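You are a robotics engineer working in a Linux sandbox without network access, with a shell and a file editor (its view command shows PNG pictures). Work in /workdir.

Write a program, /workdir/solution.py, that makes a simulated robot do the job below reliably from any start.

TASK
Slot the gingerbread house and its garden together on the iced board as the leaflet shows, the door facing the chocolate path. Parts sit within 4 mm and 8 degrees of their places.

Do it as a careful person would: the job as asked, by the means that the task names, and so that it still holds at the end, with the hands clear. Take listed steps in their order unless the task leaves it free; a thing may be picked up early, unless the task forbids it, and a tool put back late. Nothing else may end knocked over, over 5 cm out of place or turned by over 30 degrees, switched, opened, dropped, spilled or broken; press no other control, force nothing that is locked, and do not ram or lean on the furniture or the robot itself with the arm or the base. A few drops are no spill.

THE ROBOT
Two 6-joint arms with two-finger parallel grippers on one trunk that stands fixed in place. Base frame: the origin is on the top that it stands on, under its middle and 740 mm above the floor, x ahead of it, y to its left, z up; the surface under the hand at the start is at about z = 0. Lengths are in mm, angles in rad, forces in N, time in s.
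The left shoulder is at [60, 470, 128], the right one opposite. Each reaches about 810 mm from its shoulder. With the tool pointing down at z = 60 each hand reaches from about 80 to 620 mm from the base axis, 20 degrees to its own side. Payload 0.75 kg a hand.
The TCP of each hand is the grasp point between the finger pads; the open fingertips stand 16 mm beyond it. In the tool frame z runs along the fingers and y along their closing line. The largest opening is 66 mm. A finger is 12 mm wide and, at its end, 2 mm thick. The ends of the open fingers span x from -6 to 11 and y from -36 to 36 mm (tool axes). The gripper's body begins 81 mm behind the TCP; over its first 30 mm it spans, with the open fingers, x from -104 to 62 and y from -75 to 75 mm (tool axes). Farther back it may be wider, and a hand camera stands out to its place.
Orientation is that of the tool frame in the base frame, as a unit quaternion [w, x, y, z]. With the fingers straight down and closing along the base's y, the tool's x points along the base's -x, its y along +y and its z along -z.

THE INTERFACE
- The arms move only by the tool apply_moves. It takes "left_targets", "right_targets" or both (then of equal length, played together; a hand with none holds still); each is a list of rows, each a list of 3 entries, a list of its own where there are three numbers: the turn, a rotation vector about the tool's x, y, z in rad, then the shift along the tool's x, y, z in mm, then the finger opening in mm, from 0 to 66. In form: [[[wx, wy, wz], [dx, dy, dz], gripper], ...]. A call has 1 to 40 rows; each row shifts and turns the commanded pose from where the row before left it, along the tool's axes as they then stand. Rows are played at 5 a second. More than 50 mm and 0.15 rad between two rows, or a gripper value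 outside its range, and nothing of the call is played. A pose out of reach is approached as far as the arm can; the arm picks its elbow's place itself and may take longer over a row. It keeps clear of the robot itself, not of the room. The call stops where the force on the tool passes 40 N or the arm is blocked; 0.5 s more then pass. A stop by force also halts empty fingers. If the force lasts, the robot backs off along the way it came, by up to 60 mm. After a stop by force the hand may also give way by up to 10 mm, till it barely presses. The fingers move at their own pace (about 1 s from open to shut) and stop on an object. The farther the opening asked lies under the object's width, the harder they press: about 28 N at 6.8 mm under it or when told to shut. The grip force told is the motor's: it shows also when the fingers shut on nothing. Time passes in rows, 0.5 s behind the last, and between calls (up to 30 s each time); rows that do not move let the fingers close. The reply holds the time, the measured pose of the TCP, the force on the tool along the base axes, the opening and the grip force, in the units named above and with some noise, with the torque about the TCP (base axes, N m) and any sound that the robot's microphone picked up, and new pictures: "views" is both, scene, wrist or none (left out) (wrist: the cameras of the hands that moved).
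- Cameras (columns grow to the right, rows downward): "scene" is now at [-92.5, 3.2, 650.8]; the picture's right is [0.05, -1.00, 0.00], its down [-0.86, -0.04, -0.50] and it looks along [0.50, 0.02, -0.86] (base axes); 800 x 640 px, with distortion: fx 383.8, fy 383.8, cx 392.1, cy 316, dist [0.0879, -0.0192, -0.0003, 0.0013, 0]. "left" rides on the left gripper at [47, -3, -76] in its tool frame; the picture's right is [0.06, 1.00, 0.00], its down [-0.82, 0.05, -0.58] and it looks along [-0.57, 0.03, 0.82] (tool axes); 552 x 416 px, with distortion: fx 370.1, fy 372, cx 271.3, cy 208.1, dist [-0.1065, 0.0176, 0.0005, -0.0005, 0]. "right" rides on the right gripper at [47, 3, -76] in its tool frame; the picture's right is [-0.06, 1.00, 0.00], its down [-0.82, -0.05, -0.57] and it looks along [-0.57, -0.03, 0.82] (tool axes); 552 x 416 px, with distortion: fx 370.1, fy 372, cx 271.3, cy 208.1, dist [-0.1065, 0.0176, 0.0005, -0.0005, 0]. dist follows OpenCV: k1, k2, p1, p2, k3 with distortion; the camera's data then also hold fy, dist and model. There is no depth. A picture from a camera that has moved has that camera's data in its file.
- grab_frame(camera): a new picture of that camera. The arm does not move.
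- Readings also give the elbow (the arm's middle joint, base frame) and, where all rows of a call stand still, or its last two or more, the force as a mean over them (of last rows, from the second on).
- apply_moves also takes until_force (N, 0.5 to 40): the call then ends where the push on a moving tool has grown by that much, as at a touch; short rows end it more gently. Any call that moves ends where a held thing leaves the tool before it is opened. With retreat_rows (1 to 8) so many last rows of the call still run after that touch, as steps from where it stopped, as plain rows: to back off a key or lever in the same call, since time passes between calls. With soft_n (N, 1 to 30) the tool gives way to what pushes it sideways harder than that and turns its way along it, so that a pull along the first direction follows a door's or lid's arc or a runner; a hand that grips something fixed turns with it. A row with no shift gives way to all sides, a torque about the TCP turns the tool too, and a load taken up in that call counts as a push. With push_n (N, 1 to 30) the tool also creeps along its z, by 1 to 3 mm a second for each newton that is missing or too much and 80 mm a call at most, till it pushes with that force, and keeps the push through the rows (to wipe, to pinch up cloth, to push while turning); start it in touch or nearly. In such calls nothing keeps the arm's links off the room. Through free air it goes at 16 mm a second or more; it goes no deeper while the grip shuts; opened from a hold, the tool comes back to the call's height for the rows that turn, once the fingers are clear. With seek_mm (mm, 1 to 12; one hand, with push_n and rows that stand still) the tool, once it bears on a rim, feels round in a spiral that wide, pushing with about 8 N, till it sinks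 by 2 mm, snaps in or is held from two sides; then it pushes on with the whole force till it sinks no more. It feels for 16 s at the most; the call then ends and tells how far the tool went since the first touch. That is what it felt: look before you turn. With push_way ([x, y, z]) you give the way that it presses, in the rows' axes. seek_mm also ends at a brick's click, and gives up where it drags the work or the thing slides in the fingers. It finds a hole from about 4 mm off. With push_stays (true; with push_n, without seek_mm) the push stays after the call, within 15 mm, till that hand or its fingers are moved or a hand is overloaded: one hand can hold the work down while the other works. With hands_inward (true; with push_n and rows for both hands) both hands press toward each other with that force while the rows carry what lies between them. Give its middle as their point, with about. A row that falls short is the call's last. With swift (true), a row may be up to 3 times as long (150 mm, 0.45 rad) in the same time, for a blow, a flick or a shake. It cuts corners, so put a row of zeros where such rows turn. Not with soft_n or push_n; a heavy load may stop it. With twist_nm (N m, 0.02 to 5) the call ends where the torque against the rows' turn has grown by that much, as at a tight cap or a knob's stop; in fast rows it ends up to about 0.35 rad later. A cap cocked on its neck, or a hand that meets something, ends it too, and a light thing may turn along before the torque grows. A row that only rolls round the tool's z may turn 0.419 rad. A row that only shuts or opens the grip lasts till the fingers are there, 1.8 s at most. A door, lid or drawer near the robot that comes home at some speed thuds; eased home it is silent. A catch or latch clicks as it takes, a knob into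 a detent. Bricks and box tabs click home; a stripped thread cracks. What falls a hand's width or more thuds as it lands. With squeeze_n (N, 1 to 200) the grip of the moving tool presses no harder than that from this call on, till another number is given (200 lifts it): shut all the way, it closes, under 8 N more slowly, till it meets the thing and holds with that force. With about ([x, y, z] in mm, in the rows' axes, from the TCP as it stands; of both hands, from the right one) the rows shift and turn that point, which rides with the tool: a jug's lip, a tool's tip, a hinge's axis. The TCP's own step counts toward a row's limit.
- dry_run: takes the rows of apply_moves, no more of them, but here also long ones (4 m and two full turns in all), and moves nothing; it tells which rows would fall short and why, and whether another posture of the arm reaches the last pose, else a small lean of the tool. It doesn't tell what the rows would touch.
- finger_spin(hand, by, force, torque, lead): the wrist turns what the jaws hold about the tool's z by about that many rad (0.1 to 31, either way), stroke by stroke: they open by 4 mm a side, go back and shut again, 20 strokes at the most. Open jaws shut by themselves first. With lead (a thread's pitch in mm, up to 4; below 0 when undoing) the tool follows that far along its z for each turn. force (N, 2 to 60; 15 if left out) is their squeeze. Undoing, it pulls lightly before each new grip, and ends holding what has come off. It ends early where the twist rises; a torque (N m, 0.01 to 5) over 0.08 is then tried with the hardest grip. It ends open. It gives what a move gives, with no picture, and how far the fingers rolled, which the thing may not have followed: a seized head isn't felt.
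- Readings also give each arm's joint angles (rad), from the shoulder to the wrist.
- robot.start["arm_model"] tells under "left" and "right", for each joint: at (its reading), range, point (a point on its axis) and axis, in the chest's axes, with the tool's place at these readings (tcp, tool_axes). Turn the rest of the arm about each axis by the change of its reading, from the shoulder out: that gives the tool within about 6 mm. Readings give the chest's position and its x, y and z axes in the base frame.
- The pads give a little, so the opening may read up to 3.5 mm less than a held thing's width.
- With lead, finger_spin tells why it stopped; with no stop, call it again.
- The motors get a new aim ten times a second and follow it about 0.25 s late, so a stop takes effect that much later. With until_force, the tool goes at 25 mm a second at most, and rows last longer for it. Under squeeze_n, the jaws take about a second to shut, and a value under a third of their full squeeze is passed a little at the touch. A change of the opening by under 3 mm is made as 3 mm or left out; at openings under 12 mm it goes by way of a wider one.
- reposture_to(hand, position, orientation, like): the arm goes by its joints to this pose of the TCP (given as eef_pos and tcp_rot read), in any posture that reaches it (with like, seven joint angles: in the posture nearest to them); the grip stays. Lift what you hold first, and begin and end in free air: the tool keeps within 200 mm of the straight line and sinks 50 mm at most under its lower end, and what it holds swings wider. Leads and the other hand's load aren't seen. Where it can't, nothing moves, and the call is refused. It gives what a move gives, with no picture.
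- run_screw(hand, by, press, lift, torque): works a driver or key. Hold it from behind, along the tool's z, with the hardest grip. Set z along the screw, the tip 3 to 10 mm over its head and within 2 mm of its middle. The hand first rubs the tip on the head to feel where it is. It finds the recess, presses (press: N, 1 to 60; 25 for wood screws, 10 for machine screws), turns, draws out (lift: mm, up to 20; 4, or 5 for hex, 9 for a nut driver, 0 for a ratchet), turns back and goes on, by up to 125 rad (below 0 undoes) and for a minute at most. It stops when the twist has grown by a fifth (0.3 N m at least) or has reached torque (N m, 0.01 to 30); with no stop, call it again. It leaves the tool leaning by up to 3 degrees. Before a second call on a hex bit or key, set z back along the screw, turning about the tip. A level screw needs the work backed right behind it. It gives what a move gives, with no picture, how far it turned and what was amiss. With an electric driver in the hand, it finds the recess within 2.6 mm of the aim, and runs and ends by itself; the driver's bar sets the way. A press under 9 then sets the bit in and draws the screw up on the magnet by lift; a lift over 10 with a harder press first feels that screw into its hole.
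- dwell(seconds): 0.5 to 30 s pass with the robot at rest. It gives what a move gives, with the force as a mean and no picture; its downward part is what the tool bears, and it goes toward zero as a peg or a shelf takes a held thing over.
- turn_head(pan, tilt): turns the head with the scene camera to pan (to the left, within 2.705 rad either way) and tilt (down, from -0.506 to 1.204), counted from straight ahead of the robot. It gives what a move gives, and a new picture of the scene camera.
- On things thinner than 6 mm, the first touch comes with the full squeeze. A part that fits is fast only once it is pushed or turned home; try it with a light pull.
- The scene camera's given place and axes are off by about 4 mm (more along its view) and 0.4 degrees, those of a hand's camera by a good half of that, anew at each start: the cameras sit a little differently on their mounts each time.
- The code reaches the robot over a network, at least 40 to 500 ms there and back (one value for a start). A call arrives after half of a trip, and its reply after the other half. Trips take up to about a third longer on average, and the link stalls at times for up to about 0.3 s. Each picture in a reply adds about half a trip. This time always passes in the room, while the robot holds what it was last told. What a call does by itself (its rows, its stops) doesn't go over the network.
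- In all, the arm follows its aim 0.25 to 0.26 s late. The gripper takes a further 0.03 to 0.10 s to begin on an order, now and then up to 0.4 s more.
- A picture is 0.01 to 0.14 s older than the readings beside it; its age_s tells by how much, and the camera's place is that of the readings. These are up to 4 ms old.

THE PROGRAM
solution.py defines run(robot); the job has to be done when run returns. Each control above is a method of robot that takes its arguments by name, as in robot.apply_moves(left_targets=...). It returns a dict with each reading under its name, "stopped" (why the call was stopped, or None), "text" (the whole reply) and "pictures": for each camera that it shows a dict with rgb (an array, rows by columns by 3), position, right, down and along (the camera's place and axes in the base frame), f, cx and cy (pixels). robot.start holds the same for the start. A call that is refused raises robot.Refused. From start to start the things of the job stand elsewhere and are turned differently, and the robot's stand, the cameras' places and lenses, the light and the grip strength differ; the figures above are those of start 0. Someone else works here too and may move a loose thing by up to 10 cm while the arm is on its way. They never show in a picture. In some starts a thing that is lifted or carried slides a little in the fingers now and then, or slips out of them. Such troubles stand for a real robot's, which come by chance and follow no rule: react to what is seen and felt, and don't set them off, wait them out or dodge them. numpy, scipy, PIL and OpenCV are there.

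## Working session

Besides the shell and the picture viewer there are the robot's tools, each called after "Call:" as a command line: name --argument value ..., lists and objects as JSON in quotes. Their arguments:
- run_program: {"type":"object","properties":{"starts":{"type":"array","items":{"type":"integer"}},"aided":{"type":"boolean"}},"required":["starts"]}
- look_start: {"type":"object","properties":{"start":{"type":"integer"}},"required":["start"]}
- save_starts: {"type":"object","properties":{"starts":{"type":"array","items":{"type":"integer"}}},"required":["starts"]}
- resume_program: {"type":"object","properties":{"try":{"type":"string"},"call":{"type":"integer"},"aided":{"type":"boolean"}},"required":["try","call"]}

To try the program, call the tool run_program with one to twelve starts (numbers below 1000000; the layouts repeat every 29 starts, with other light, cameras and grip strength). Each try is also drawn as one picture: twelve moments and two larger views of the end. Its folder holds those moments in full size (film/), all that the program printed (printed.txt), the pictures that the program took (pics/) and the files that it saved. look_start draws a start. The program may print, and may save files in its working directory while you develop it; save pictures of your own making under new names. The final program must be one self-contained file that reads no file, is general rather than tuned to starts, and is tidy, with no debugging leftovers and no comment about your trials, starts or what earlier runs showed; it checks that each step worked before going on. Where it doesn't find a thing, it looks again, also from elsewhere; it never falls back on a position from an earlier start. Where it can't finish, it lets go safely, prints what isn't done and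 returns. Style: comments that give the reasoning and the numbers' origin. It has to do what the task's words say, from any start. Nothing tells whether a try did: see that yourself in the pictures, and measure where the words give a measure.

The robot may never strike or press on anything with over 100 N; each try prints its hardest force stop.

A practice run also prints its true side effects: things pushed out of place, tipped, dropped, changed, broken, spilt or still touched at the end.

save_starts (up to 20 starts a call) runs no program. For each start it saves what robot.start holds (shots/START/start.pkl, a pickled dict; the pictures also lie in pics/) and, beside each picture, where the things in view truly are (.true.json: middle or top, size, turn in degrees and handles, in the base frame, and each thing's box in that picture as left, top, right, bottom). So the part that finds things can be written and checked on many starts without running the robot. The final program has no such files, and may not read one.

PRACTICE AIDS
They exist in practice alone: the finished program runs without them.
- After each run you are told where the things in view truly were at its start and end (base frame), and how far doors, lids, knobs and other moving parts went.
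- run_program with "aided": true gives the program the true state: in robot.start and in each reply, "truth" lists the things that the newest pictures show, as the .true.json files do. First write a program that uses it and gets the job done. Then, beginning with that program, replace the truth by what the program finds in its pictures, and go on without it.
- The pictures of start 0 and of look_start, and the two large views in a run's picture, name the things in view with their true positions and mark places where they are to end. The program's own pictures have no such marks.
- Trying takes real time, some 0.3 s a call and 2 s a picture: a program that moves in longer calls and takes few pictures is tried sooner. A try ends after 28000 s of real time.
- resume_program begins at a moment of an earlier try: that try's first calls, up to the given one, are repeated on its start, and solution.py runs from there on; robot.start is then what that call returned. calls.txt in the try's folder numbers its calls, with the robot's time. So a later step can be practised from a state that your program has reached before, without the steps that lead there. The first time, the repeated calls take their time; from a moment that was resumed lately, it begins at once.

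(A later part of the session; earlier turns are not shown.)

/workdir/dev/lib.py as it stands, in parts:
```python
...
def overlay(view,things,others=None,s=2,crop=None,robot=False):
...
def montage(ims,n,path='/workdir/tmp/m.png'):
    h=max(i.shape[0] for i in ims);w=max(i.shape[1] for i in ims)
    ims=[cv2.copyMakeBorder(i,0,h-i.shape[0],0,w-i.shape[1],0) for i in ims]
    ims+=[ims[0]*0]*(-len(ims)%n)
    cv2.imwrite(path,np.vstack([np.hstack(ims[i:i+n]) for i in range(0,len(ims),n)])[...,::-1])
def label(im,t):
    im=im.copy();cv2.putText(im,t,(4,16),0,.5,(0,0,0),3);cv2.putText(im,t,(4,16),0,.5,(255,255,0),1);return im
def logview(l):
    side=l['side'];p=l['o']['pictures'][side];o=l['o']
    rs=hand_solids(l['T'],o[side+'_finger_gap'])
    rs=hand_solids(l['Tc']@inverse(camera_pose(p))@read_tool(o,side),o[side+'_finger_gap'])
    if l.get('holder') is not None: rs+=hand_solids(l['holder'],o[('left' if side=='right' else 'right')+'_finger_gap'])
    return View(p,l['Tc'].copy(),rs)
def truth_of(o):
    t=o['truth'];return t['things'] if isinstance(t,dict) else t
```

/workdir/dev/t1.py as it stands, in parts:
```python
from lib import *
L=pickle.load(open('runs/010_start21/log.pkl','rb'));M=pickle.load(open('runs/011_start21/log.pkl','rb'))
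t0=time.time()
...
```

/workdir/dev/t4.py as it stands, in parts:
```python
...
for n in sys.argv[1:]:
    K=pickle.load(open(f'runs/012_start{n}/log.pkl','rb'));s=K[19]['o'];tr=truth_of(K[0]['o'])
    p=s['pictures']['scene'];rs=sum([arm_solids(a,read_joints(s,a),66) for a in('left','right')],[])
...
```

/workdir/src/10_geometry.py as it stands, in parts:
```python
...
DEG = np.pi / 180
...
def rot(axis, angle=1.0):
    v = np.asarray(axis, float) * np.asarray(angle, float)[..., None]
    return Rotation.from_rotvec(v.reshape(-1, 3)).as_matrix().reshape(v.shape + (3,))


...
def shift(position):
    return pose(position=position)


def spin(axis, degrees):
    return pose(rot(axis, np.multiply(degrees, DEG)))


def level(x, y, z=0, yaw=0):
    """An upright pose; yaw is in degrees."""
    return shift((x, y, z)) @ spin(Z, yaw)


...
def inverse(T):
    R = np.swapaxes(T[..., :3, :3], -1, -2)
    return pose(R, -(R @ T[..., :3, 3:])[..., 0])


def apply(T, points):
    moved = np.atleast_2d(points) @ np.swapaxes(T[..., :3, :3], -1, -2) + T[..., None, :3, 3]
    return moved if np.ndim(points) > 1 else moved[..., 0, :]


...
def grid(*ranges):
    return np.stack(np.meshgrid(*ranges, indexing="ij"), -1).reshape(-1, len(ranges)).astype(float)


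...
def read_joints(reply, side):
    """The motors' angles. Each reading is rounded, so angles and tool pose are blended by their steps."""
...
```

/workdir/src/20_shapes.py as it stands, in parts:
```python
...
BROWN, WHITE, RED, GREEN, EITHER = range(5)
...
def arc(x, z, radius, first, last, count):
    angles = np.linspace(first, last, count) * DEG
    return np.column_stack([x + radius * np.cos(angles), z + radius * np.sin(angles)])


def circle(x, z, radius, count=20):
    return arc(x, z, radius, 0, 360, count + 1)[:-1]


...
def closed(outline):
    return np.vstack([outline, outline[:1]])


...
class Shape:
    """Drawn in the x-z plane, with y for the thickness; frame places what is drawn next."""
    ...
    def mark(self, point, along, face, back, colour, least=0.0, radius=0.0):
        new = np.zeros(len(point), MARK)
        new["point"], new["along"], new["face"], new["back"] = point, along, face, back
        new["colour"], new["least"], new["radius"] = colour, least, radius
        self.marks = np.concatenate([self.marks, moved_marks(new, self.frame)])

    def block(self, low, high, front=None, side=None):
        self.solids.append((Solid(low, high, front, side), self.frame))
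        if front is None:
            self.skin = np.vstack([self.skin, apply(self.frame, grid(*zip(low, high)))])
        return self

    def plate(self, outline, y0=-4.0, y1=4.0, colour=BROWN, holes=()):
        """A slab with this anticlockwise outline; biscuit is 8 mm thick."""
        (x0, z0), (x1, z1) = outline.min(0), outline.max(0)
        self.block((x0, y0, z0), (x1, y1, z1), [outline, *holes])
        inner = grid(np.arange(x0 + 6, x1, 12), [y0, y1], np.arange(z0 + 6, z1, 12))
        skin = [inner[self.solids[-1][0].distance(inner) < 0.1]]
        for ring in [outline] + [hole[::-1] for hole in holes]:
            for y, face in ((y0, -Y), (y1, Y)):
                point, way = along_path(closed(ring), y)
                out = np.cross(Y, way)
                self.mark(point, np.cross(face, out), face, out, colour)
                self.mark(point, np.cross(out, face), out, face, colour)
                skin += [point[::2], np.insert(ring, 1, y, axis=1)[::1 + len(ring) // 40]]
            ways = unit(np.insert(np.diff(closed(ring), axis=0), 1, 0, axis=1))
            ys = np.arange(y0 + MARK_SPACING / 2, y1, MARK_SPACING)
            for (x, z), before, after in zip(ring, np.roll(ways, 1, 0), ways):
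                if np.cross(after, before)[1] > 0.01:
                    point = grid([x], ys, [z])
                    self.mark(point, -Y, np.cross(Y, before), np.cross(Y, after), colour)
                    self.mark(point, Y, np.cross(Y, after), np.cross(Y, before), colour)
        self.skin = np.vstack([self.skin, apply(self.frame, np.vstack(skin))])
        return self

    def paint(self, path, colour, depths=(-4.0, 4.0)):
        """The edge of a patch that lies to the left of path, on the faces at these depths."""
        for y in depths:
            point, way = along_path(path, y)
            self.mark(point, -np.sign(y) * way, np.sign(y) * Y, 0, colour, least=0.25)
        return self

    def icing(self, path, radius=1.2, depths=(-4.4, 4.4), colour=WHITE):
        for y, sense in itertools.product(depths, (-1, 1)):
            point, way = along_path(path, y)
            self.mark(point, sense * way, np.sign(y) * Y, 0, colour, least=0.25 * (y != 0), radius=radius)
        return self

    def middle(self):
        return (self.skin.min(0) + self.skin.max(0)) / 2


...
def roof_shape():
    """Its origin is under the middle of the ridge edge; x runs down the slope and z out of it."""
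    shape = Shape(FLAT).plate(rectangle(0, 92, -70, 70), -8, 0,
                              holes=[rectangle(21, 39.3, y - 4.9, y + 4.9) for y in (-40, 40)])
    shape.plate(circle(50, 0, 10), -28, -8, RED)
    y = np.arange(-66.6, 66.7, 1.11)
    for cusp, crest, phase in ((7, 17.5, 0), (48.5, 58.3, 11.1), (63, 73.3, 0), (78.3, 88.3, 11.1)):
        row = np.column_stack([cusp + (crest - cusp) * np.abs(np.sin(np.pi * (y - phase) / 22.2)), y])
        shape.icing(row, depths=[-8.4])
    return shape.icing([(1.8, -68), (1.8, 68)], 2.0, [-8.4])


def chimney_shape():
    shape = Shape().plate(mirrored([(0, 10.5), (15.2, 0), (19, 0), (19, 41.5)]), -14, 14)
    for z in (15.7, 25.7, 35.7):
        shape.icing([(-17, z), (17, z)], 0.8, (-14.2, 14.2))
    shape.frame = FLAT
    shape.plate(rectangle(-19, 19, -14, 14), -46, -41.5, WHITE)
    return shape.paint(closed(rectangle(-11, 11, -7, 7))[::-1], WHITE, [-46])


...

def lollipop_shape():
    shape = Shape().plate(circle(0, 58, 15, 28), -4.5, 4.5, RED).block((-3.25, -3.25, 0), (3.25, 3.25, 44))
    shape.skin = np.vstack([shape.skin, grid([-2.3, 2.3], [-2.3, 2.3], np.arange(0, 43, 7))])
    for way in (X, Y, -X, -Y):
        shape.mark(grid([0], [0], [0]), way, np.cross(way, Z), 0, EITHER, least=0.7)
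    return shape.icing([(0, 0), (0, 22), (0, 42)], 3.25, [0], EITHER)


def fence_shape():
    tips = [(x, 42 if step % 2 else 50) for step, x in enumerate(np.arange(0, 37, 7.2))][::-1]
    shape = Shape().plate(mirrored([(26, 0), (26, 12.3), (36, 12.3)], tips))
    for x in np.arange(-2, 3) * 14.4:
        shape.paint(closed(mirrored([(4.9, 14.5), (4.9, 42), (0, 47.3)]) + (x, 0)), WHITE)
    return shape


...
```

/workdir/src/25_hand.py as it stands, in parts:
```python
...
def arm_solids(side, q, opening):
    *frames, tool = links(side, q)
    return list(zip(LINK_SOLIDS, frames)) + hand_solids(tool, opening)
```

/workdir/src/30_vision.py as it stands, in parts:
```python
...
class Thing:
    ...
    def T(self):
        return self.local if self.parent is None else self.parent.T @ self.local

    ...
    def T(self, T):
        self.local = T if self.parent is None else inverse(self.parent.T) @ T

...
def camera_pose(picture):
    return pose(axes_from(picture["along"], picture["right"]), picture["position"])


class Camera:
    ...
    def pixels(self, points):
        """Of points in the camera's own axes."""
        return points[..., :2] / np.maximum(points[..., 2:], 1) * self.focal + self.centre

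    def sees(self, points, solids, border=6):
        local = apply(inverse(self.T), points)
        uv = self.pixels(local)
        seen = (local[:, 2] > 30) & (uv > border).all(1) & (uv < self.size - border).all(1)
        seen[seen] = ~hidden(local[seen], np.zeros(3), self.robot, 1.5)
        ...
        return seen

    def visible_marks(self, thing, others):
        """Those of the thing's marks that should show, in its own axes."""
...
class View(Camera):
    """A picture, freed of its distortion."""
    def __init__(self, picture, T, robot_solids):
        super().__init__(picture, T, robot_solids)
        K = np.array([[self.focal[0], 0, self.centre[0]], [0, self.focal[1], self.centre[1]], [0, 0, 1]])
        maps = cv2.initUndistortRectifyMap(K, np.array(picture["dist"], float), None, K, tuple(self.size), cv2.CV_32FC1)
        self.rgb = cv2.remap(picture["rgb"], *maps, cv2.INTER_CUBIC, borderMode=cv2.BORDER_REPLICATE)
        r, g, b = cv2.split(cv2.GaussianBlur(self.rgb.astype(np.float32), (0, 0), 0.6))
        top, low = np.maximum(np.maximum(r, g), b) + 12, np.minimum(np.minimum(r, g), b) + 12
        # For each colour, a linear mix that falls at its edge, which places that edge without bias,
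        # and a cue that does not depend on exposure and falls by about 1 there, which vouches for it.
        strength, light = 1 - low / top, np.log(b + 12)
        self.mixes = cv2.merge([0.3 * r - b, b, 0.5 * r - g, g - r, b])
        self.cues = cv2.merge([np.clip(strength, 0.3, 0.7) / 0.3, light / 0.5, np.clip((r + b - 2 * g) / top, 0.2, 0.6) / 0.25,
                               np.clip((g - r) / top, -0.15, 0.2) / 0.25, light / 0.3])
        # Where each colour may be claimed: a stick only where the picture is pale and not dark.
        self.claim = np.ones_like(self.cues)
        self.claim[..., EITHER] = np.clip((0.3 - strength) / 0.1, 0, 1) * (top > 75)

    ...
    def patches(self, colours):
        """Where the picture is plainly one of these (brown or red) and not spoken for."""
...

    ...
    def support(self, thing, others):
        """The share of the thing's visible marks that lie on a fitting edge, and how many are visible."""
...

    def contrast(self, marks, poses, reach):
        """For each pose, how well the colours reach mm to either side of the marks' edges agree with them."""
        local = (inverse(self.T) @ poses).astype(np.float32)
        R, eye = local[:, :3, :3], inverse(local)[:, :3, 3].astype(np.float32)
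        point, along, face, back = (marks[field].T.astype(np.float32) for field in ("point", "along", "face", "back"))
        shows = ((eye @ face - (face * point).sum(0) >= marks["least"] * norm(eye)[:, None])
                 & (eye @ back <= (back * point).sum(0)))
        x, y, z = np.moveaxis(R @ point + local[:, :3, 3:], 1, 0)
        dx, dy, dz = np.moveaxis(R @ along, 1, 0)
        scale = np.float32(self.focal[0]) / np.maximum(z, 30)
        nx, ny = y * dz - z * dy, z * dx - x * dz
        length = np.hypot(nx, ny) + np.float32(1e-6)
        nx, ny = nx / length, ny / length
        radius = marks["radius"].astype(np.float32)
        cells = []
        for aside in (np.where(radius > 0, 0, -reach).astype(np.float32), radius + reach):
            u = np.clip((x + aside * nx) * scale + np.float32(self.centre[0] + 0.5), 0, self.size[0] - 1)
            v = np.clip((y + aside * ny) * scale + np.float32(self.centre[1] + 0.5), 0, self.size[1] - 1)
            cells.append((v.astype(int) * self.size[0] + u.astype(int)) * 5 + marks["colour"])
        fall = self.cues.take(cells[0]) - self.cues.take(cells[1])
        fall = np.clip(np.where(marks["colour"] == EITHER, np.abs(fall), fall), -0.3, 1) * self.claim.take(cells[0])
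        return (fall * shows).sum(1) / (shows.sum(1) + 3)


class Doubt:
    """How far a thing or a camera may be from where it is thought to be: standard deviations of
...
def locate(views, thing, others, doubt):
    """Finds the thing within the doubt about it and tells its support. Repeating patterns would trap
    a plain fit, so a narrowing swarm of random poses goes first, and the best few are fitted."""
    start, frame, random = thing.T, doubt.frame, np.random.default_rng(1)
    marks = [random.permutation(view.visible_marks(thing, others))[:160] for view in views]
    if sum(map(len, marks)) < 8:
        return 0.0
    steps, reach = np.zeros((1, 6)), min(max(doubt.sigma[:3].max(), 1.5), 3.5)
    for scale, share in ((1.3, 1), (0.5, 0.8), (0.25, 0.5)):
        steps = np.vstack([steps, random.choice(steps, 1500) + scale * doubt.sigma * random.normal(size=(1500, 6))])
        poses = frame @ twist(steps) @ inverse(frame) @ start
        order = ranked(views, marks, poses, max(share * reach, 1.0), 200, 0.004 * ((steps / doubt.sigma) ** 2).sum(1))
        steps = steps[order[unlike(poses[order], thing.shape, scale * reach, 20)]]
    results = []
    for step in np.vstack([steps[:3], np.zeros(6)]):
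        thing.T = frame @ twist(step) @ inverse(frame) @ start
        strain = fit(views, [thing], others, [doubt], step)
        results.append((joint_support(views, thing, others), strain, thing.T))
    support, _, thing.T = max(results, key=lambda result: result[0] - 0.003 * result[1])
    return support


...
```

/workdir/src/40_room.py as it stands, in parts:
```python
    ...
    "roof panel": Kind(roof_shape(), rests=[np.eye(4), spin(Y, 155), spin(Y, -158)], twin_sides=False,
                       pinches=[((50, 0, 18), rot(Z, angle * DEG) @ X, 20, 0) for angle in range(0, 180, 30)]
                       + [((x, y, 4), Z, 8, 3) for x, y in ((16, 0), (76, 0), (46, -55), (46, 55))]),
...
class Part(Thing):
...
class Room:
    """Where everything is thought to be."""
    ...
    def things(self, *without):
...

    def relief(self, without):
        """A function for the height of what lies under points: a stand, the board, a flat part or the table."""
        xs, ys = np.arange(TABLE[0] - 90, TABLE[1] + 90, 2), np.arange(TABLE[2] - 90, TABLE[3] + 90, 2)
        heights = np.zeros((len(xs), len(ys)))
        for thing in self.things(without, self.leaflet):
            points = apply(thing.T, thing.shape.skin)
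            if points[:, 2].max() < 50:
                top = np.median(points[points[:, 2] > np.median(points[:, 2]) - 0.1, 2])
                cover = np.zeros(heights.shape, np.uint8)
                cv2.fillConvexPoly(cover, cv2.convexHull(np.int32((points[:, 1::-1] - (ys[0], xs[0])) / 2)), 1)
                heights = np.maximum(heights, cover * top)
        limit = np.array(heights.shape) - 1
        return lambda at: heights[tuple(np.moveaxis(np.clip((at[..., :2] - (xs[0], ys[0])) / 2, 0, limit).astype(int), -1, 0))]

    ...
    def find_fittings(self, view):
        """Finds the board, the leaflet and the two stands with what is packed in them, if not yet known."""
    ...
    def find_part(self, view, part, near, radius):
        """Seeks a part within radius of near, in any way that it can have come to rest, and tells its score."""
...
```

View /workdir/tmp/m.png

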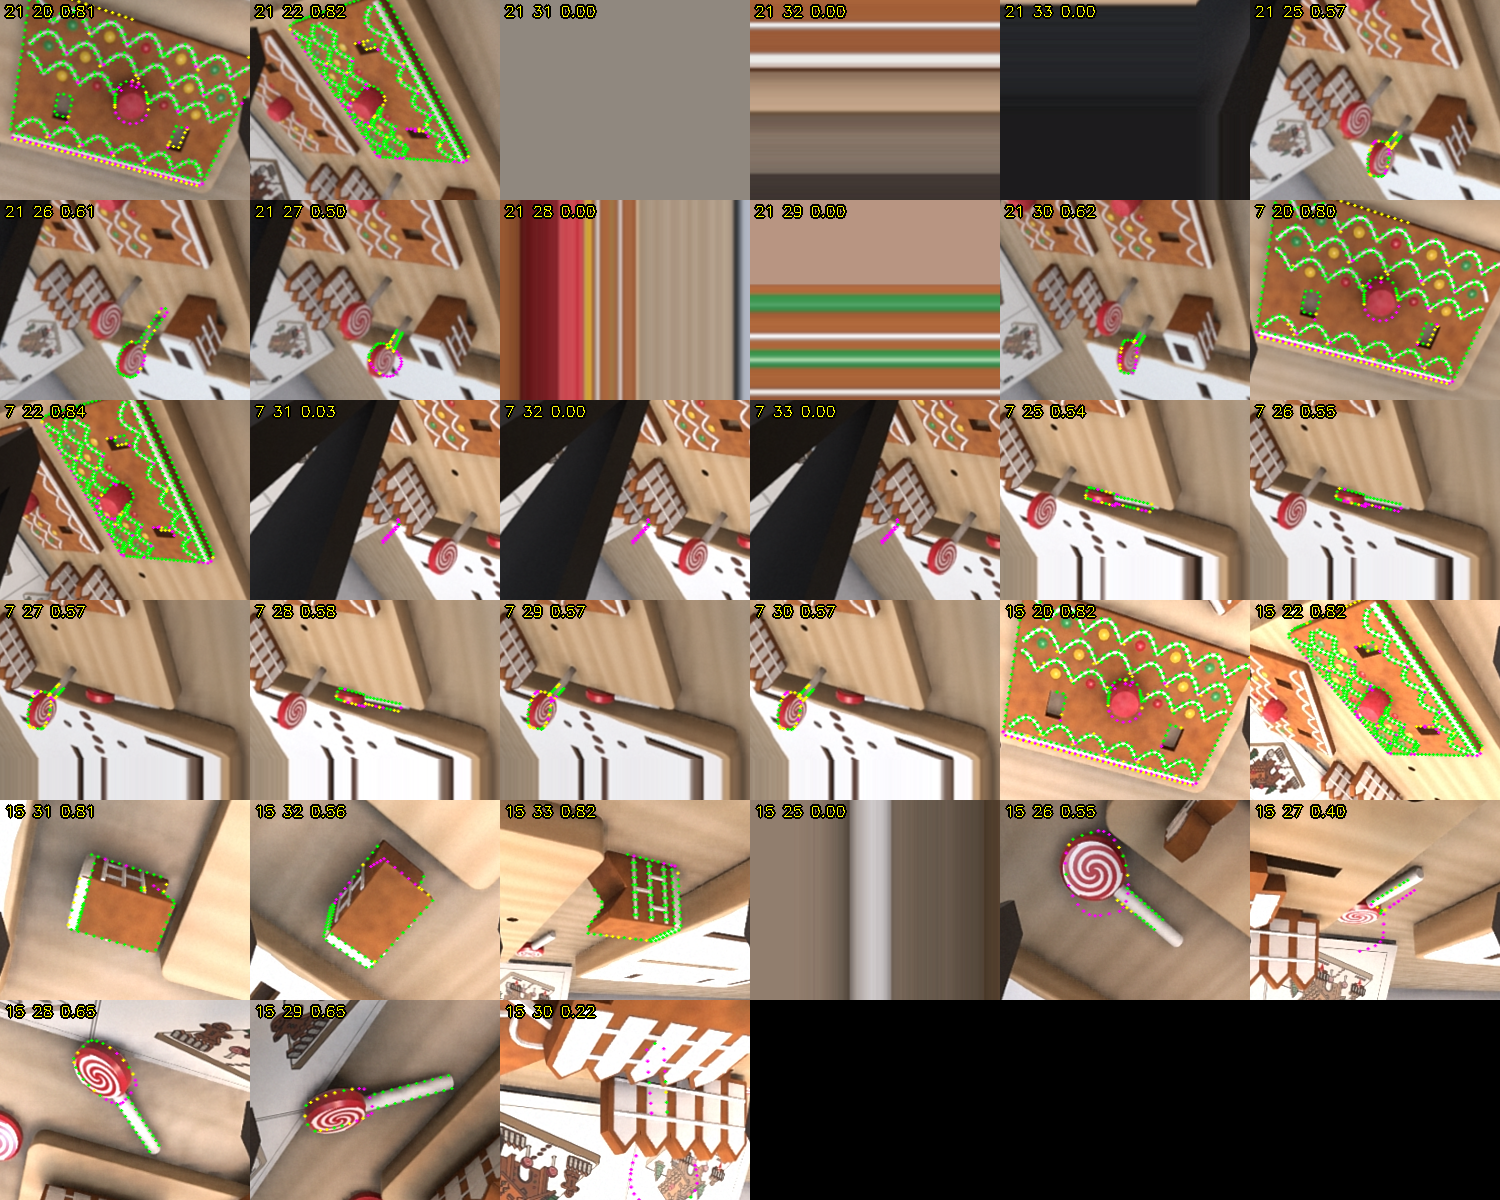

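```bash
cd /workdir; cat > dev/t5.py <<'EOF'
from lib import *
ims=[]
for n,i in (('15',26),('15',28),('15',29),('21',26),('7',27),('15',34)):
    K=pickle.load(open(f'runs/012_start{n}/log.pkl','rb'));w=logview(K[i])
    m=cv2.morphologyEx(w.patches([RED]),cv2.MORPH_CLOSE,np.ones((7,7)));_,_,st,c=cv2.connectedComponentsWithStats(m)
    k=1+np.argmax(st[1:,4]);im=cv2.getRectSubPix(w.rgb,(100,100),tuple(c[k]));ims.append(cv2.resize(im,None,fx=4,fy=4,interpolation=cv2.INTER_CUBIC))
    if (n,i)==('15',26):
        p=cv2.warpPolar(w.rgb,(200,400),tuple(c[k]),40,cv2.INTER_CUBIC);pol=cv2.resize(p,(400,400))
M=pickle.load(open('runs/011_start21/log.pkl','rb'))
ims+=[pol,cv2.resize(logview(M[185]).rgb[110:210,220:320],None,fx=4,fy=4,interpolation=cv2.INTER_CUBIC)]
montage(ims,4)
EOF
python3 dev/t5.py
```

```text
(no output)
```

View /workdir/tmp/m.png

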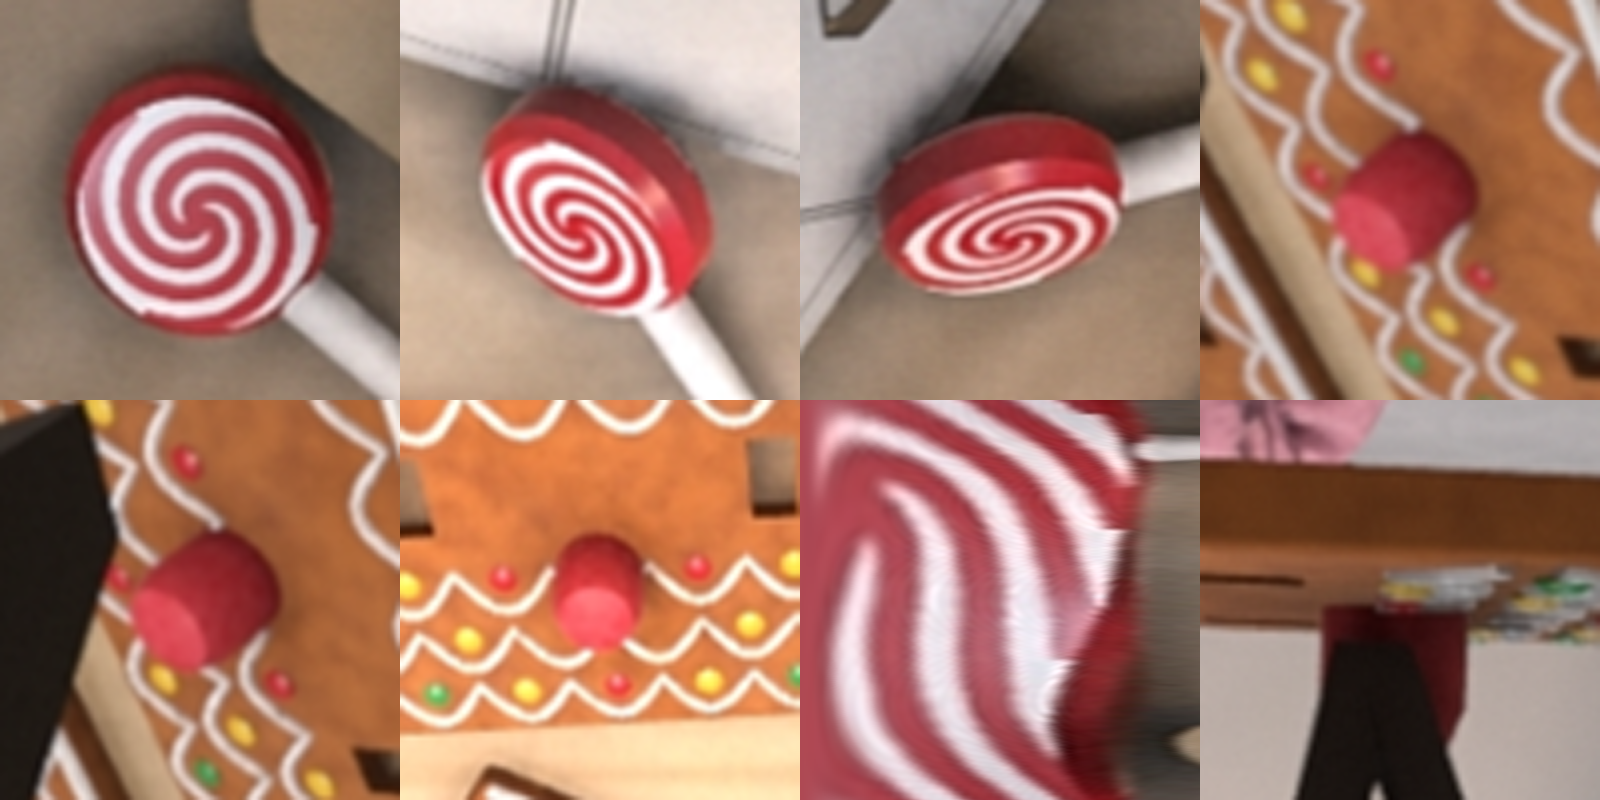

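```bash
cd /workdir; python3 - <<'EOF'
p='src/20_shapes.py';s=open(p).read()
s=s.replace('''                out = np.cross(Y, way)
                self.mark(point, np.cross(face, out), face, out, colour)
                self.mark(point, np.cross(out, face), out, face, colour)
''','''                self.rim(point, face, np.cross(Y, way), colour)
''')
s=s.replace('''    def block(self''','''    def rim(self, point, face, side, colour):
        """Where two surfaces meet, which is an outline when just one of them shows."""
        self.mark(point, np.cross(face, side), face, side, colour)
        self.mark(point, np.cross(side, face), side, face, colour)

    def block(self''')
a=s.index("def lollipop_shape");b=s.index("def fence_shape")
s=s[:a]+'''def lollipop_shape():
    """The disc is bevelled down to the white swirl on its faces."""
    shape = Shape().plate(circle(0, 58, 15, 28), -3.2, 3.2, RED).paint(closed(circle(0, 58, 12.9)), WHITE, (-4.6, 4.6))
    shape.block((-13, -4.5, 45), (13, 4.5, 71), [circle(0, 58, 13)]).block((-3.25, -3.25, 0), (3.25, 3.25, 44))
    shape.skin = np.vstack([shape.skin, grid([-2.3, 2.3], [-2.3, 2.3], np.arange(7, 43, 7))])
    round_foot = rot(Z, np.arange(16) * np.pi / 8) @ X
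    shape.rim(3.25 * round_foot, -Z, round_foot, EITHER)
    return shape.icing([(0, 0), (0, 42)], 3.25, [0], EITHER)


'''+s[b:]
s=s.replace("shape.plate(circle(50, 0, 10), -28, -8, RED)","shape.plate(circle(50, 0, 10), -21, -8, RED).plate(circle(50, 0, 7.6), -28, -26, RED)")
open(p,'w').write(s)
p='src/30_vision.py';s=open(p).read()
s=s.replace('''        strength, light = 1 - low / top, np.log(b + 12)
''','''        strength, light = 1 - low / top, np.log(b + 12)
        redness = cv2.morphologyEx((r + b - 2 * g) / top, cv2.MORPH_CLOSE,      # a white swirl on red counts as red
                                   cv2.getStructuringElement(cv2.MORPH_ELLIPSE, (7, 7)))
''').replace("np.clip((r + b - 2 * g) / top, 0.2, 0.6)","np.clip(redness, 0.2, 0.6)")
open(p,'w').write(s)
EOF
cat > dev/t4.py <<'EOF'
from lib import *
ims=[]
for n,idx in (('21',(25,)),('7',(25,)),('15',(26,27,28,29,31,33,34,35))):
    K=pickle.load(open(f'runs/012_start{n}/log.pkl','rb'));s=K[19]['o'];tr=truth_of(K[0]['o'])
    p=s['pictures']['scene'];rs=sum([arm_solids(a,read_joints(s,a),66) for a in('left','right')],[])
    v=View(p,camera_pose(p),rs);room=Room();room.find_fittings(v)
    for t in tr:
        if 'lolli' not in t['name']: continue
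        part=room.parts[-1]
        for i in idx:
            w=logview(K[i])
            if not w.sees(np.array([t['centre']],float),[],30)[0]: continue
            t0=time.time();sc=room.find_part(w,part,np.array(t['centre'])+3,44)
            print(n,i,round(sc,2),(part.middle()-t['centre']).round(),t['tilt'],round(np.arccos(part.T[2,2])/DEG),'%.1fs'%(time.time()-t0))
            ims.append(label(overlay(w,[part],room.things(),s=2,crop=(np.array(t['centre']),300,300)),'%s %d %.2f'%(n,i,sc)))
montage(ims,5)
EOF
python3 dev/t4.py | grep -v '^[a-z]'
```

```text
21 25 0.55 [20. 18.  4.] 0 37 1.6s
21 25 0.47 [48. 31. -3.] 0 55 1.5s
7 25 0.55 [-56.   2. -11.] 0 102 1.8s
7 25 0.55 [ -9. -30.  22.] 78 105 1.3s
15 26 0.61 [ 0. -5. 12.] 90 76 1.3s
15 27 0.48 [-29. -19.  16.] 90 55 1.5s
15 29 0.54 [  8. -13.  15.] 90 80 1.2s
15 33 0.58 [-37.  -9.  14.] 90 91 1.3s
15 35 0.65 [-22. -47.  35.] 90 120 0.7s
15 28 0.64 [-0. -1.  7.] 80 73 1.4s
15 29 0.74 [ 1. -9. 16.] 80 57 1.8s
15 34 0.44 [-60.  -5.  30.] 80 57 1.4s
```

View /workdir/tmp/m.png

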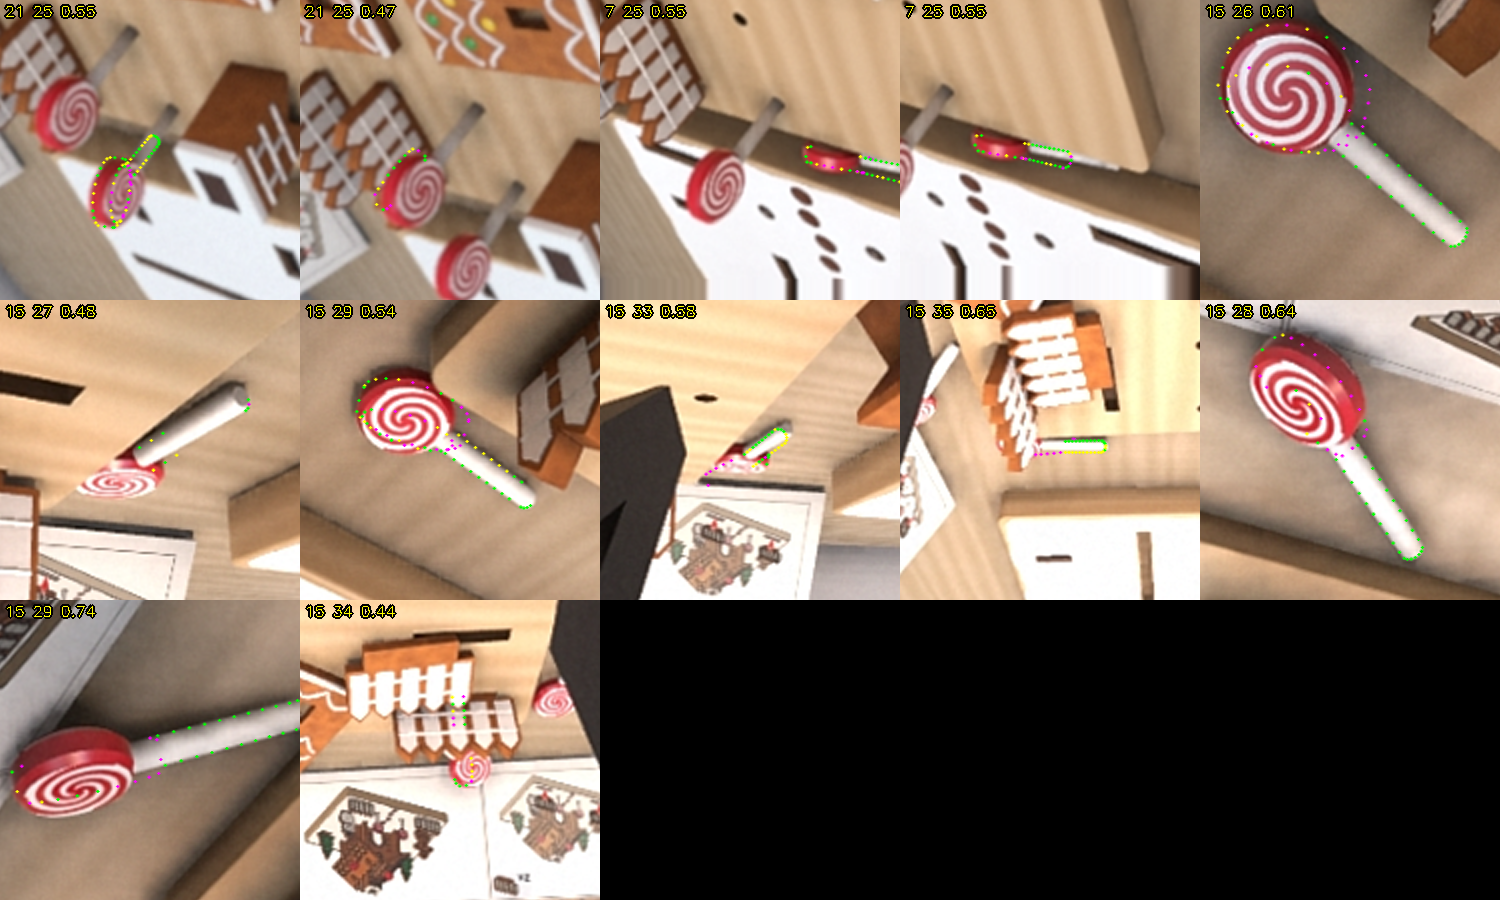

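```bash
cd /workdir; cat > dev/t5.py <<'EOF'
from lib import *
ims=[]
K=pickle.load(open(f'runs/012_start15/log.pkl','rb'));tr=truth_of(K[0]['o'])
print([t for t in tr if 'lolli' in t['name']])
for idx,T in (((26,29,27),shift((411,-124,4.5))@spin(Z,-90)@spin(X,-90)@shift((0,0,-36.5))),):
    vs=[logview(K[i]) for i in idx];p=Part('lollipop',T)
    print(locate(vs[:2],p,[],Doubt(p,shift(p.middle()),4,8)),p.T)
    for v in vs:
        m=v.visible_marks(p,[]);print([(c,(m['colour']==c).sum(),[v.contrast(m[m['colour']==c],p.T[None],np.float32(r)).round(2)[0] for r in (1,2,3)]) for c in (RED,WHITE,EITHER)],v.support(p,[]))
        ims.append(overlay(v,[p],s=3,crop=(p.middle(),480,480)))
        c=v.pixels(apply(inverse(v.T),p.middle()));ims.append(cv2.resize(cv2.getRectSubPix(np.uint8(np.dstack([v.cues[...,RED]*100,v.claim[...,EITHER]*255,v.cues[...,BROWN]*100])),(160,160),tuple(c)),None,fx=3,fy=3))
montage(ims[::2]+ims[1::2],3)
EOF
python3 dev/t5.py
```

```text
[{'name': 'lollipop', 'centre': [411.0, -124.0, 5.0], 'size': [30.0, 9.0, 73.0], 'yaw': 84.0, 'tilt': 90, 'foot_top_z': [0.0, 9.0]}, {'name': 'lollipop', 'centre': [474.0, -191.0, 9.0], 'size': [30.0, 9.0, 73.0], 'yaw': 130.0, 'tilt': 80, 'foot_top_z': [-10.0, 29.0]}]
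0.6856549538618579 [[  -0.13    0.02    0.99  373.34]
 [  -0.99   -0.09   -0.13 -120.07]
 [   0.09   -1.      0.03    2.78]
 [   0.      0.      0.      1.  ]]
[(2, np.int64(28), [np.float64(0.76), np.float64(0.77), np.float64(0.77)]), (1, np.int64(20), [np.float64(0.54), np.float64(0.51), np.float64(0.52)]), (4, np.int64(27), [np.float64(0.9), np.float64(0.9), np.float64(0.9)])] (0.7447173051044692, 75)
[(2, np.int64(28), [np.float64(0.53), np.float64(0.69), np.float64(0.84)]), (1, np.int64(20), [np.float64(0.54), np.float64(0.37), np.float64(0.47)]), (4, np.int64(28), [np.float64(0.88), np.float64(0.9), np.float64(0.9)])] (0.6724786173633507, 76)
[(2, np.int64(24), [np.float64(0.07), np.float64(0.2), np.float64(0.23)]), (1, np.int64(20), [np.float64(0.33), np.float64(0.41), np.float64(0.41)]), (4, np.int64(28), [np.float64(0.61), np.float64(0.61), np.float64(0.66)])] (0.3024500440291485, 72)
```

View /workdir/tmp/m.png

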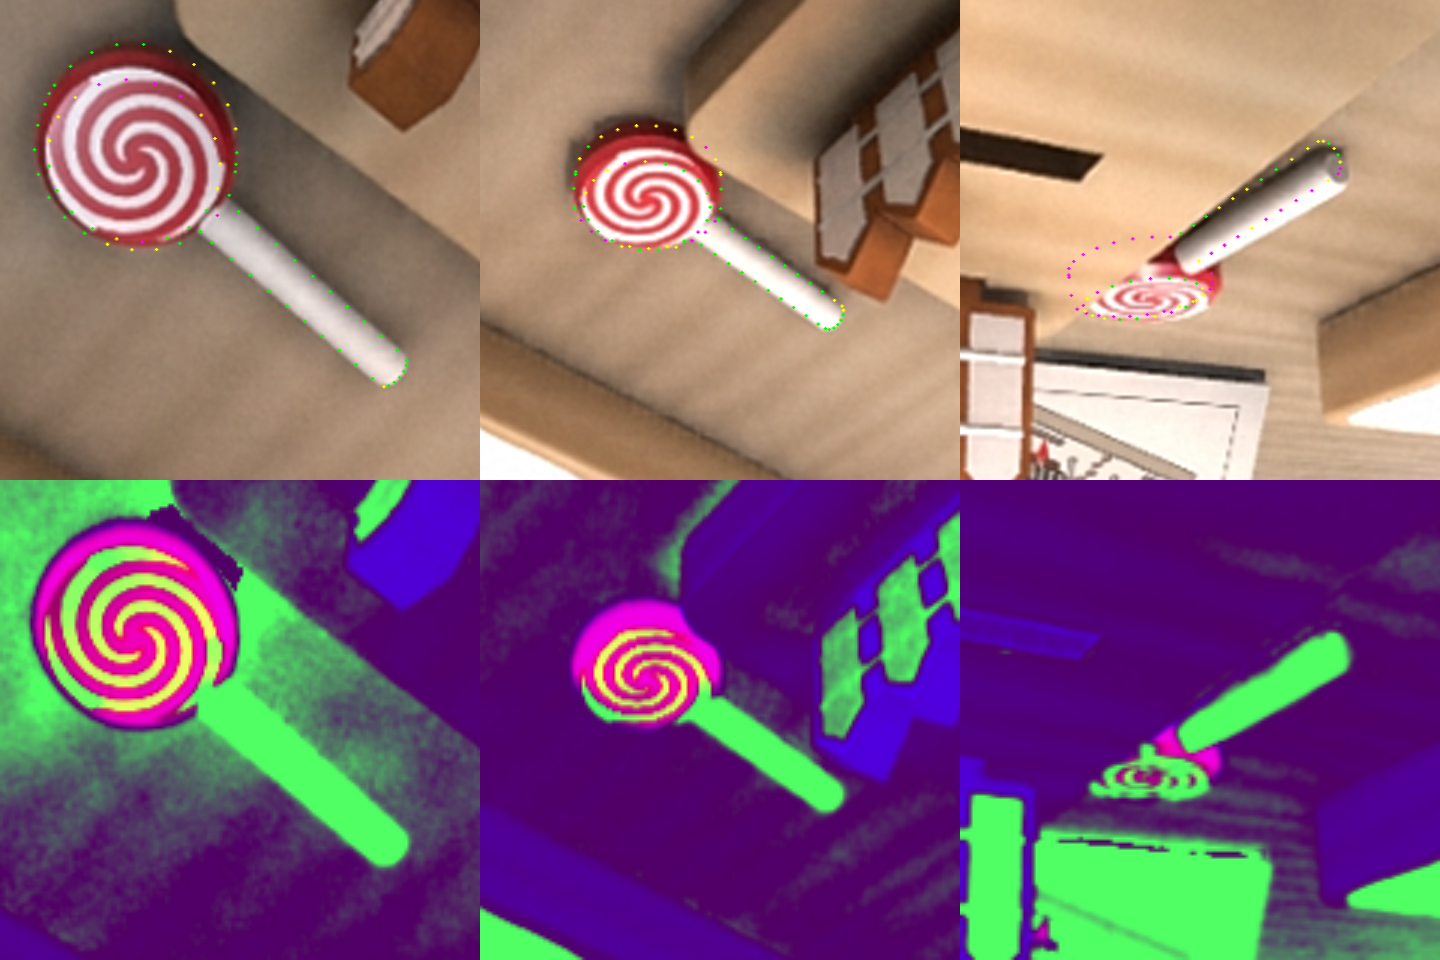

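```bash
cd /workdir; cat > dev/t5.py <<'EOF'
from lib import *
from scipy.ndimage import map_coordinates
K=pickle.load(open(f'runs/012_start15/log.pkl','rb'));K2=pickle.load(open(f'runs/012_start21/log.pkl','rb'));K3=pickle.load(open(f'runs/012_start7/log.pkl','rb'))
sh=KINDS['lollipop'].shape;sh.marks=sh.marks[sh.marks['colour']!=WHITE]
ims=[]
for K,idx,T in ((K,(26,29),shift((411,-124,4.5))@spin(Z,-96)@spin(X,-90)@shift((0,0,-36.5))),(K,(28,29),shift((474,-191,9))@spin(Z,-50)@spin(X,-80)@spin(Z,30)@shift((0,0,-36.5))),(K,(28,29),shift((474,-191,9))@spin(Z,-50)@spin(X,-80)@spin(Z,-30)@shift((0,0,-36.5))),(K2,(25,),level(310,-222,8,-90)),(K3,(25,),level(310,-169,8,-90))):
    vs=[logview(K[i]) for i in idx];p=Part('lollipop',T)
    s=locate(vs,p,[],Doubt(p,shift(p.middle()),4,10 if len(idx)>1 else 3));v=vs[0]
    sg=np.sign(apply(inverse(p.T),v.T[:3,3])[1])
    g=grid(np.arange(16,-16,-.1),np.arange(-16,16,.1));P=np.c_[-sg*g[:,1],np.full(len(g),sg*4.6),58+g[:,0]]
    uv=v.pixels(apply(inverse(v.T)@p.T,P)).reshape(320,320,2).astype(np.float32);im=cv2.remap(v.rgb,uv,None,cv2.INTER_CUBIC)
    G=im[...,1].astype(float);best=[]
    r=np.arange(3,12,.1)
    for k in np.r_[np.arange(-40,-20,.5),np.arange(20,40,.5)]:
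        for ph in range(0,120,3):
            for dx,dy in grid([-5,0,5],[-5,0,5]):
                a=(ph+k*(r-8)+np.array([[0],[120],[240]]))*DEG
                best.append((G[(160+dy-10*r*np.sin(a)).astype(int),(160+dx+10*r*np.cos(a)).astype(int)].mean(),k,ph,dx,dy))
    print(round(s,2),sg,np.array(max(best)),p.T[:3,1]);ims.append(im)
montage(ims,5)
EOF
python3 dev/t5.py
```

```text
0.73 -1.0 [225.06 -31.    57.     0.     0.  ] [ 0.01 -0.02 -1.  ]
0.53 -1.0 [136.47 -28.5    3.    -5.     0.  ] [-0.22  0.44 -0.87]
0.76 -1.0 [237.92 -29.    72.     0.     5.  ] [ 0.6  -0.38 -0.71]
0.39 -1.0 [136.13 -29.5   54.     5.     0.  ] [1.   0.01 0.  ]
0.57 -1.0 [157.23 -29.    60.     0.     0.  ] [ 1.   -0.03 -0.  ]
```

View /workdir/tmp/m.png

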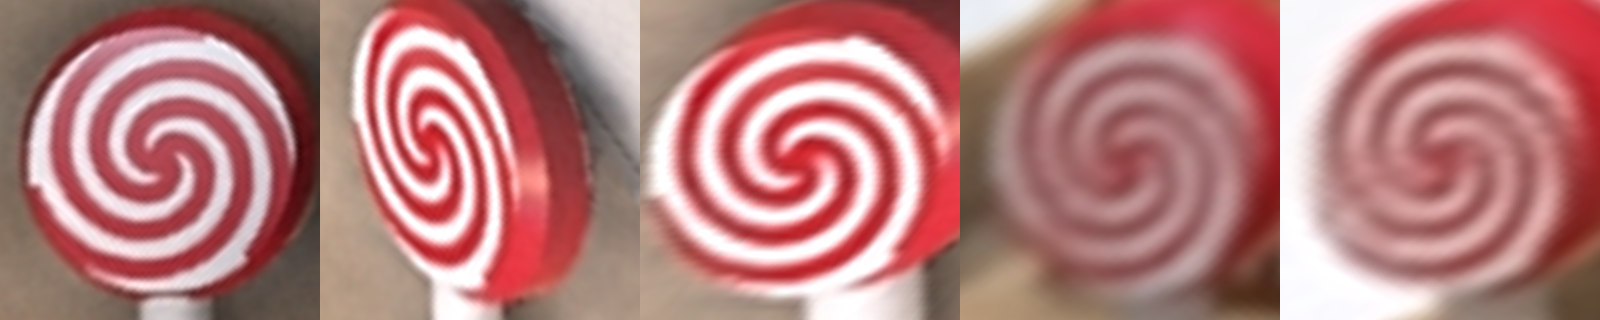

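```bash
cd /workdir; python3 - <<'EOF'
p='src/20_shapes.py';s=open(p).read()
s=s.replace('''.plate(circle(0, 58, 15, 28), -3.2, 3.2, RED).paint(closed(circle(0, 58, 12.9)), WHITE, (-4.6, 4.6))
''','''.plate(circle(0, 58, 15, 28), -3.2, 3.2, RED)
    for y, arm in itertools.product((-4.6, 4.6), (58, 178, 298)):
        swirl = [arc(0, 58, r, arm - 30 * (r - 8), 0, 1)[0] for r in np.arange(6, 12.1, 0.5)]
        shape.icing(np.multiply(swirl, (-np.sign(y), 1)), 0.8, [y])
''')
s=s.replace("shape.icing([(-17, z), (17, z)], 0.8, (-14.2, 14.2))","shape.icing([(-17, z), (17, z)], 1.0, (-14.2, 14.2))")
open(p,'w').write(s)
p='src/30_vision.py';s=open(p).read()
s=s.replace('''                 & (eye @ back <= (back * point).sum(0)))
''','''                 & (eye @ back <= (back * point).sum(0)))
        shows &= (marks["radius"] == 0) | (2.6 * marks["radius"] > reach)      # fine piping only misleads a coarse search
''').replace("min(max(doubt.sigma[:3].max(), 1.5), 3.5)","min(max(doubt.sigma[:3].max(), 1.5), 3.0)")
open(p,'w').write(s)
p='src/40_room.py';s=open(p).read()
s=s.replace("heights = np.maximum(heights, cover * top)","heights = np.maximum(heights, cv2.erode(cover, np.ones((5, 5))) * top)")
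s=s.replace("((50, 0, 18), rot","((50, 0, 17), rot")
open(p,'w').write(s)
EOF
python3 dev/t4.py | grep -v '^[a-z]'; sed -n 1,12p runs/011_start21/calls.txt; python3 - <<'EOF'
import pickle
L=pickle.load(open('/workdir/runs/011_start21/log.pkl','rb'));print(L[27]['o']['text']);print(L[0]['o']['arm_model']['right']['range'])
import glob
for f in sorted(glob.glob('/workdir/runs/*/log.pkl')):
    try: L=pickle.load(open(f,'rb'))
    except Exception as e: continue
    seen=set()
    for l in L:
        o=l['o'] if isinstance(l,dict) and 'o' in l else None
        if o and ('reach' in o.get('text','') or o.get('stopped')):
            t=[x for x in o['text'].split('\n') if not x.startswith(('left_','right_','t:','chest','head'))]
            k=str(t)[:60]
            if k not in seen: seen.add(k);print(f[14:27],o['stopped'],t[:3])
EOF
```

```text
21 25 0.45 [ 48. -21.  -3.] 0 56 1.5s
21 25 0.47 [48. 31. -3.] 0 55 1.3s
7 25 0.55 [-46.  30. -29.] 0 73 1.8s
7 25 0.57 [-19. -38.  26.] 78 105 1.3s
15 26 0.61 [-0. -3.  6.] 90 82 1.2s
15 27 0.61 [-33. -13.  12.] 90 103 1.4s
15 29 0.55 [ 10. -12.  14.] 90 80 1.1s
15 33 0.76 [18.  7. -4.] 90 92 1.1s
15 35 0.56 [-23. -42.  31.] 90 119 0.6s
15 28 0.74 [-1. -0.  3.] 80 78 1.2s
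15 29 0.81 [-3. -0. -2.] 80 83 1.6s
15 34 0.28 [-2.  8. -0.] 80 88 1.4s
1 3.4 s apply_moves
2 5.2 s apply_moves
3 7.7 s apply_moves
4 9.3 s apply_moves
5 13.2 s apply_moves
6 15.9 s apply_moves
7 20.2 s apply_moves
8 22.6 s apply_moves
9 26.5 s apply_moves
10 28.9 s apply_moves
11 31.6 s apply_moves
12 33.6 s apply_moves
t: 70.5
left_eef_pos: [428.9, 290.6, 94.2]
left_tcp_rot: [-0.008, 0.681, 0.732, -0.011]
left_ft_force: [-1.0, -0.1, -6.6]
left_moment: [-0.06, -0.31, -0.02]
left_finger_gap: 27.9
left_finger_force: 0.0
left_joint angles: [0.445, 0.262, 0.0, 1.679, 0.017, 1.223, -1.063]
left_elbow: [182.0, 412.3, 402.0]
right_eef_pos: [285.6, -121.4, 240.3]
right_tcp_rot: [0.363, -0.592, 0.629, 0.35]
right_ft_force: [-1.2, -0.8, 2.6]
right_moment: [-0.01, 0.02, 0.11]
right_finger_gap: 66.0
right_finger_force: 0.0
right_joint angles: [0.677, -0.215, 0.0, 2.11, 1.164, 0.789, -1.517]
right_elbow: [56.0, -474.1, 434.0]
left joints allow a turn about the tool's z of: [1.92, -4.014]
chest position: [-0.0, 0.0, 128.0]
chest axes: [[1.0, 0.0, 0.0], [0.0, 1.0, 0.0], [0.0, 0.0, 1.0]]
head pan, tilt: [0.129, 0.857]
[[-3.05433, 3.05433], [-1.81514, 1.22173], [0.0, 0.0], [0.03491, 3.10669], [-3.05433, 3.05433], [-1.8326, 2.19911], [-3.05433, 3.05433]]
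005_start21/l None ['left hand out of reach, approached as far as the arm can: row 3 (row 3: joint 5 at its end (1 is at the shoulder); short by 4.0 mm and 0.122 rad)', "left joints allow a turn about the tool's z of: [2.094, -3.84]"]
006_start21/l stopped in row 3 (left hand): the arm was blocked (upper arm on something outside); the commanded pose is now the measured one ["left joints allow a turn about the tool's z of: [3.665, -2.269]", 'the left upper arm leant on something, up to 128 N', 'hardest press of base, trunk or arm so far: 127 N']
011_start21/l stopped in row 2 (right hand): the held thing left the tool; the commanded pose is now the measured one ["right joints allow a turn about the tool's z of: [1.571, -4.363]", 'heard: crash', 'stopped in row 2 (right hand): the held thing left the tool; the commanded pose is now the measured one']
012_start15/l None ["right hand out of reach, approached as far as the arm can: row 18 (row 18: the arm would meet the robot's body; short by 5.0 mm and 0.105 rad)", "right joints allow a turn about the tool's z of: [0.0, -0.175]"]
012_start15/l stopped in row 22 (right hand): the force on the tool passed its limit at 45 N (the readings are from after the stop); the commanded pose is now the measured one ["right joints allow a turn about the tool's z of: [5.236, -0.698]", 'stops so far: 1, the hardest at 45 N', 'stopped in row 22 (right hand): the force on the tool passed its limit at 45 N (the readings are from after the stop); the commanded pose is now the measured one']
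012_start15/l stopped in row 7 (left hand): the arm was blocked (upper arm on something outside); the commanded pose is now the measured one ["left joints allow a turn about the tool's z of: [3.84, -2.094]", 'the left upper arm leant on something, up to 93 N', 'hardest press of base, trunk or arm so far: 92 N']
012_start21/l None ["right hand out of reach, approached as far as the arm can: row 15 (row 15: the arm would meet the robot's body; short by 4.0 mm and 0.052 rad)", "right joints allow a turn about the tool's z of: [0.0, 0.0]"]
012_start21/l stopped in row 6 (left hand): the arm was blocked (upper arm on something outside); the commanded pose is now the measured one ["left joints allow a turn about the tool's z of: [3.84, -2.094]", 'the left upper arm leant on something, up to 170 N', 'hardest press of base, trunk or arm so far: 168 N']
012_start7/lo None ["right hand out of reach, approached as far as the arm can: row 15 (row 15: the arm would meet the robot's body; short by 8.0 mm and 0.122 rad)", "right joints allow a turn about the tool's z of: [0.0, 0.0]"]
012_start7/lo None ['right hand out of reach, approached as far as the arm can: row 10 (row 10: joint 5 at its end (1 is at the shoulder); short by 31.0 mm and 0.07 rad)', "right joints allow a turn about the tool's z of: [1.571, -4.363]"]
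012_start7/lo stopped in row 6 (left hand): the arm was blocked (upper arm on something outside); the commanded pose is now the measured one ["left joints allow a turn about the tool's z of: [4.014, -1.92]", 'the left upper arm leant on something, up to 68 N', 'hardest press of base, trunk or arm so far: 67 N']
```

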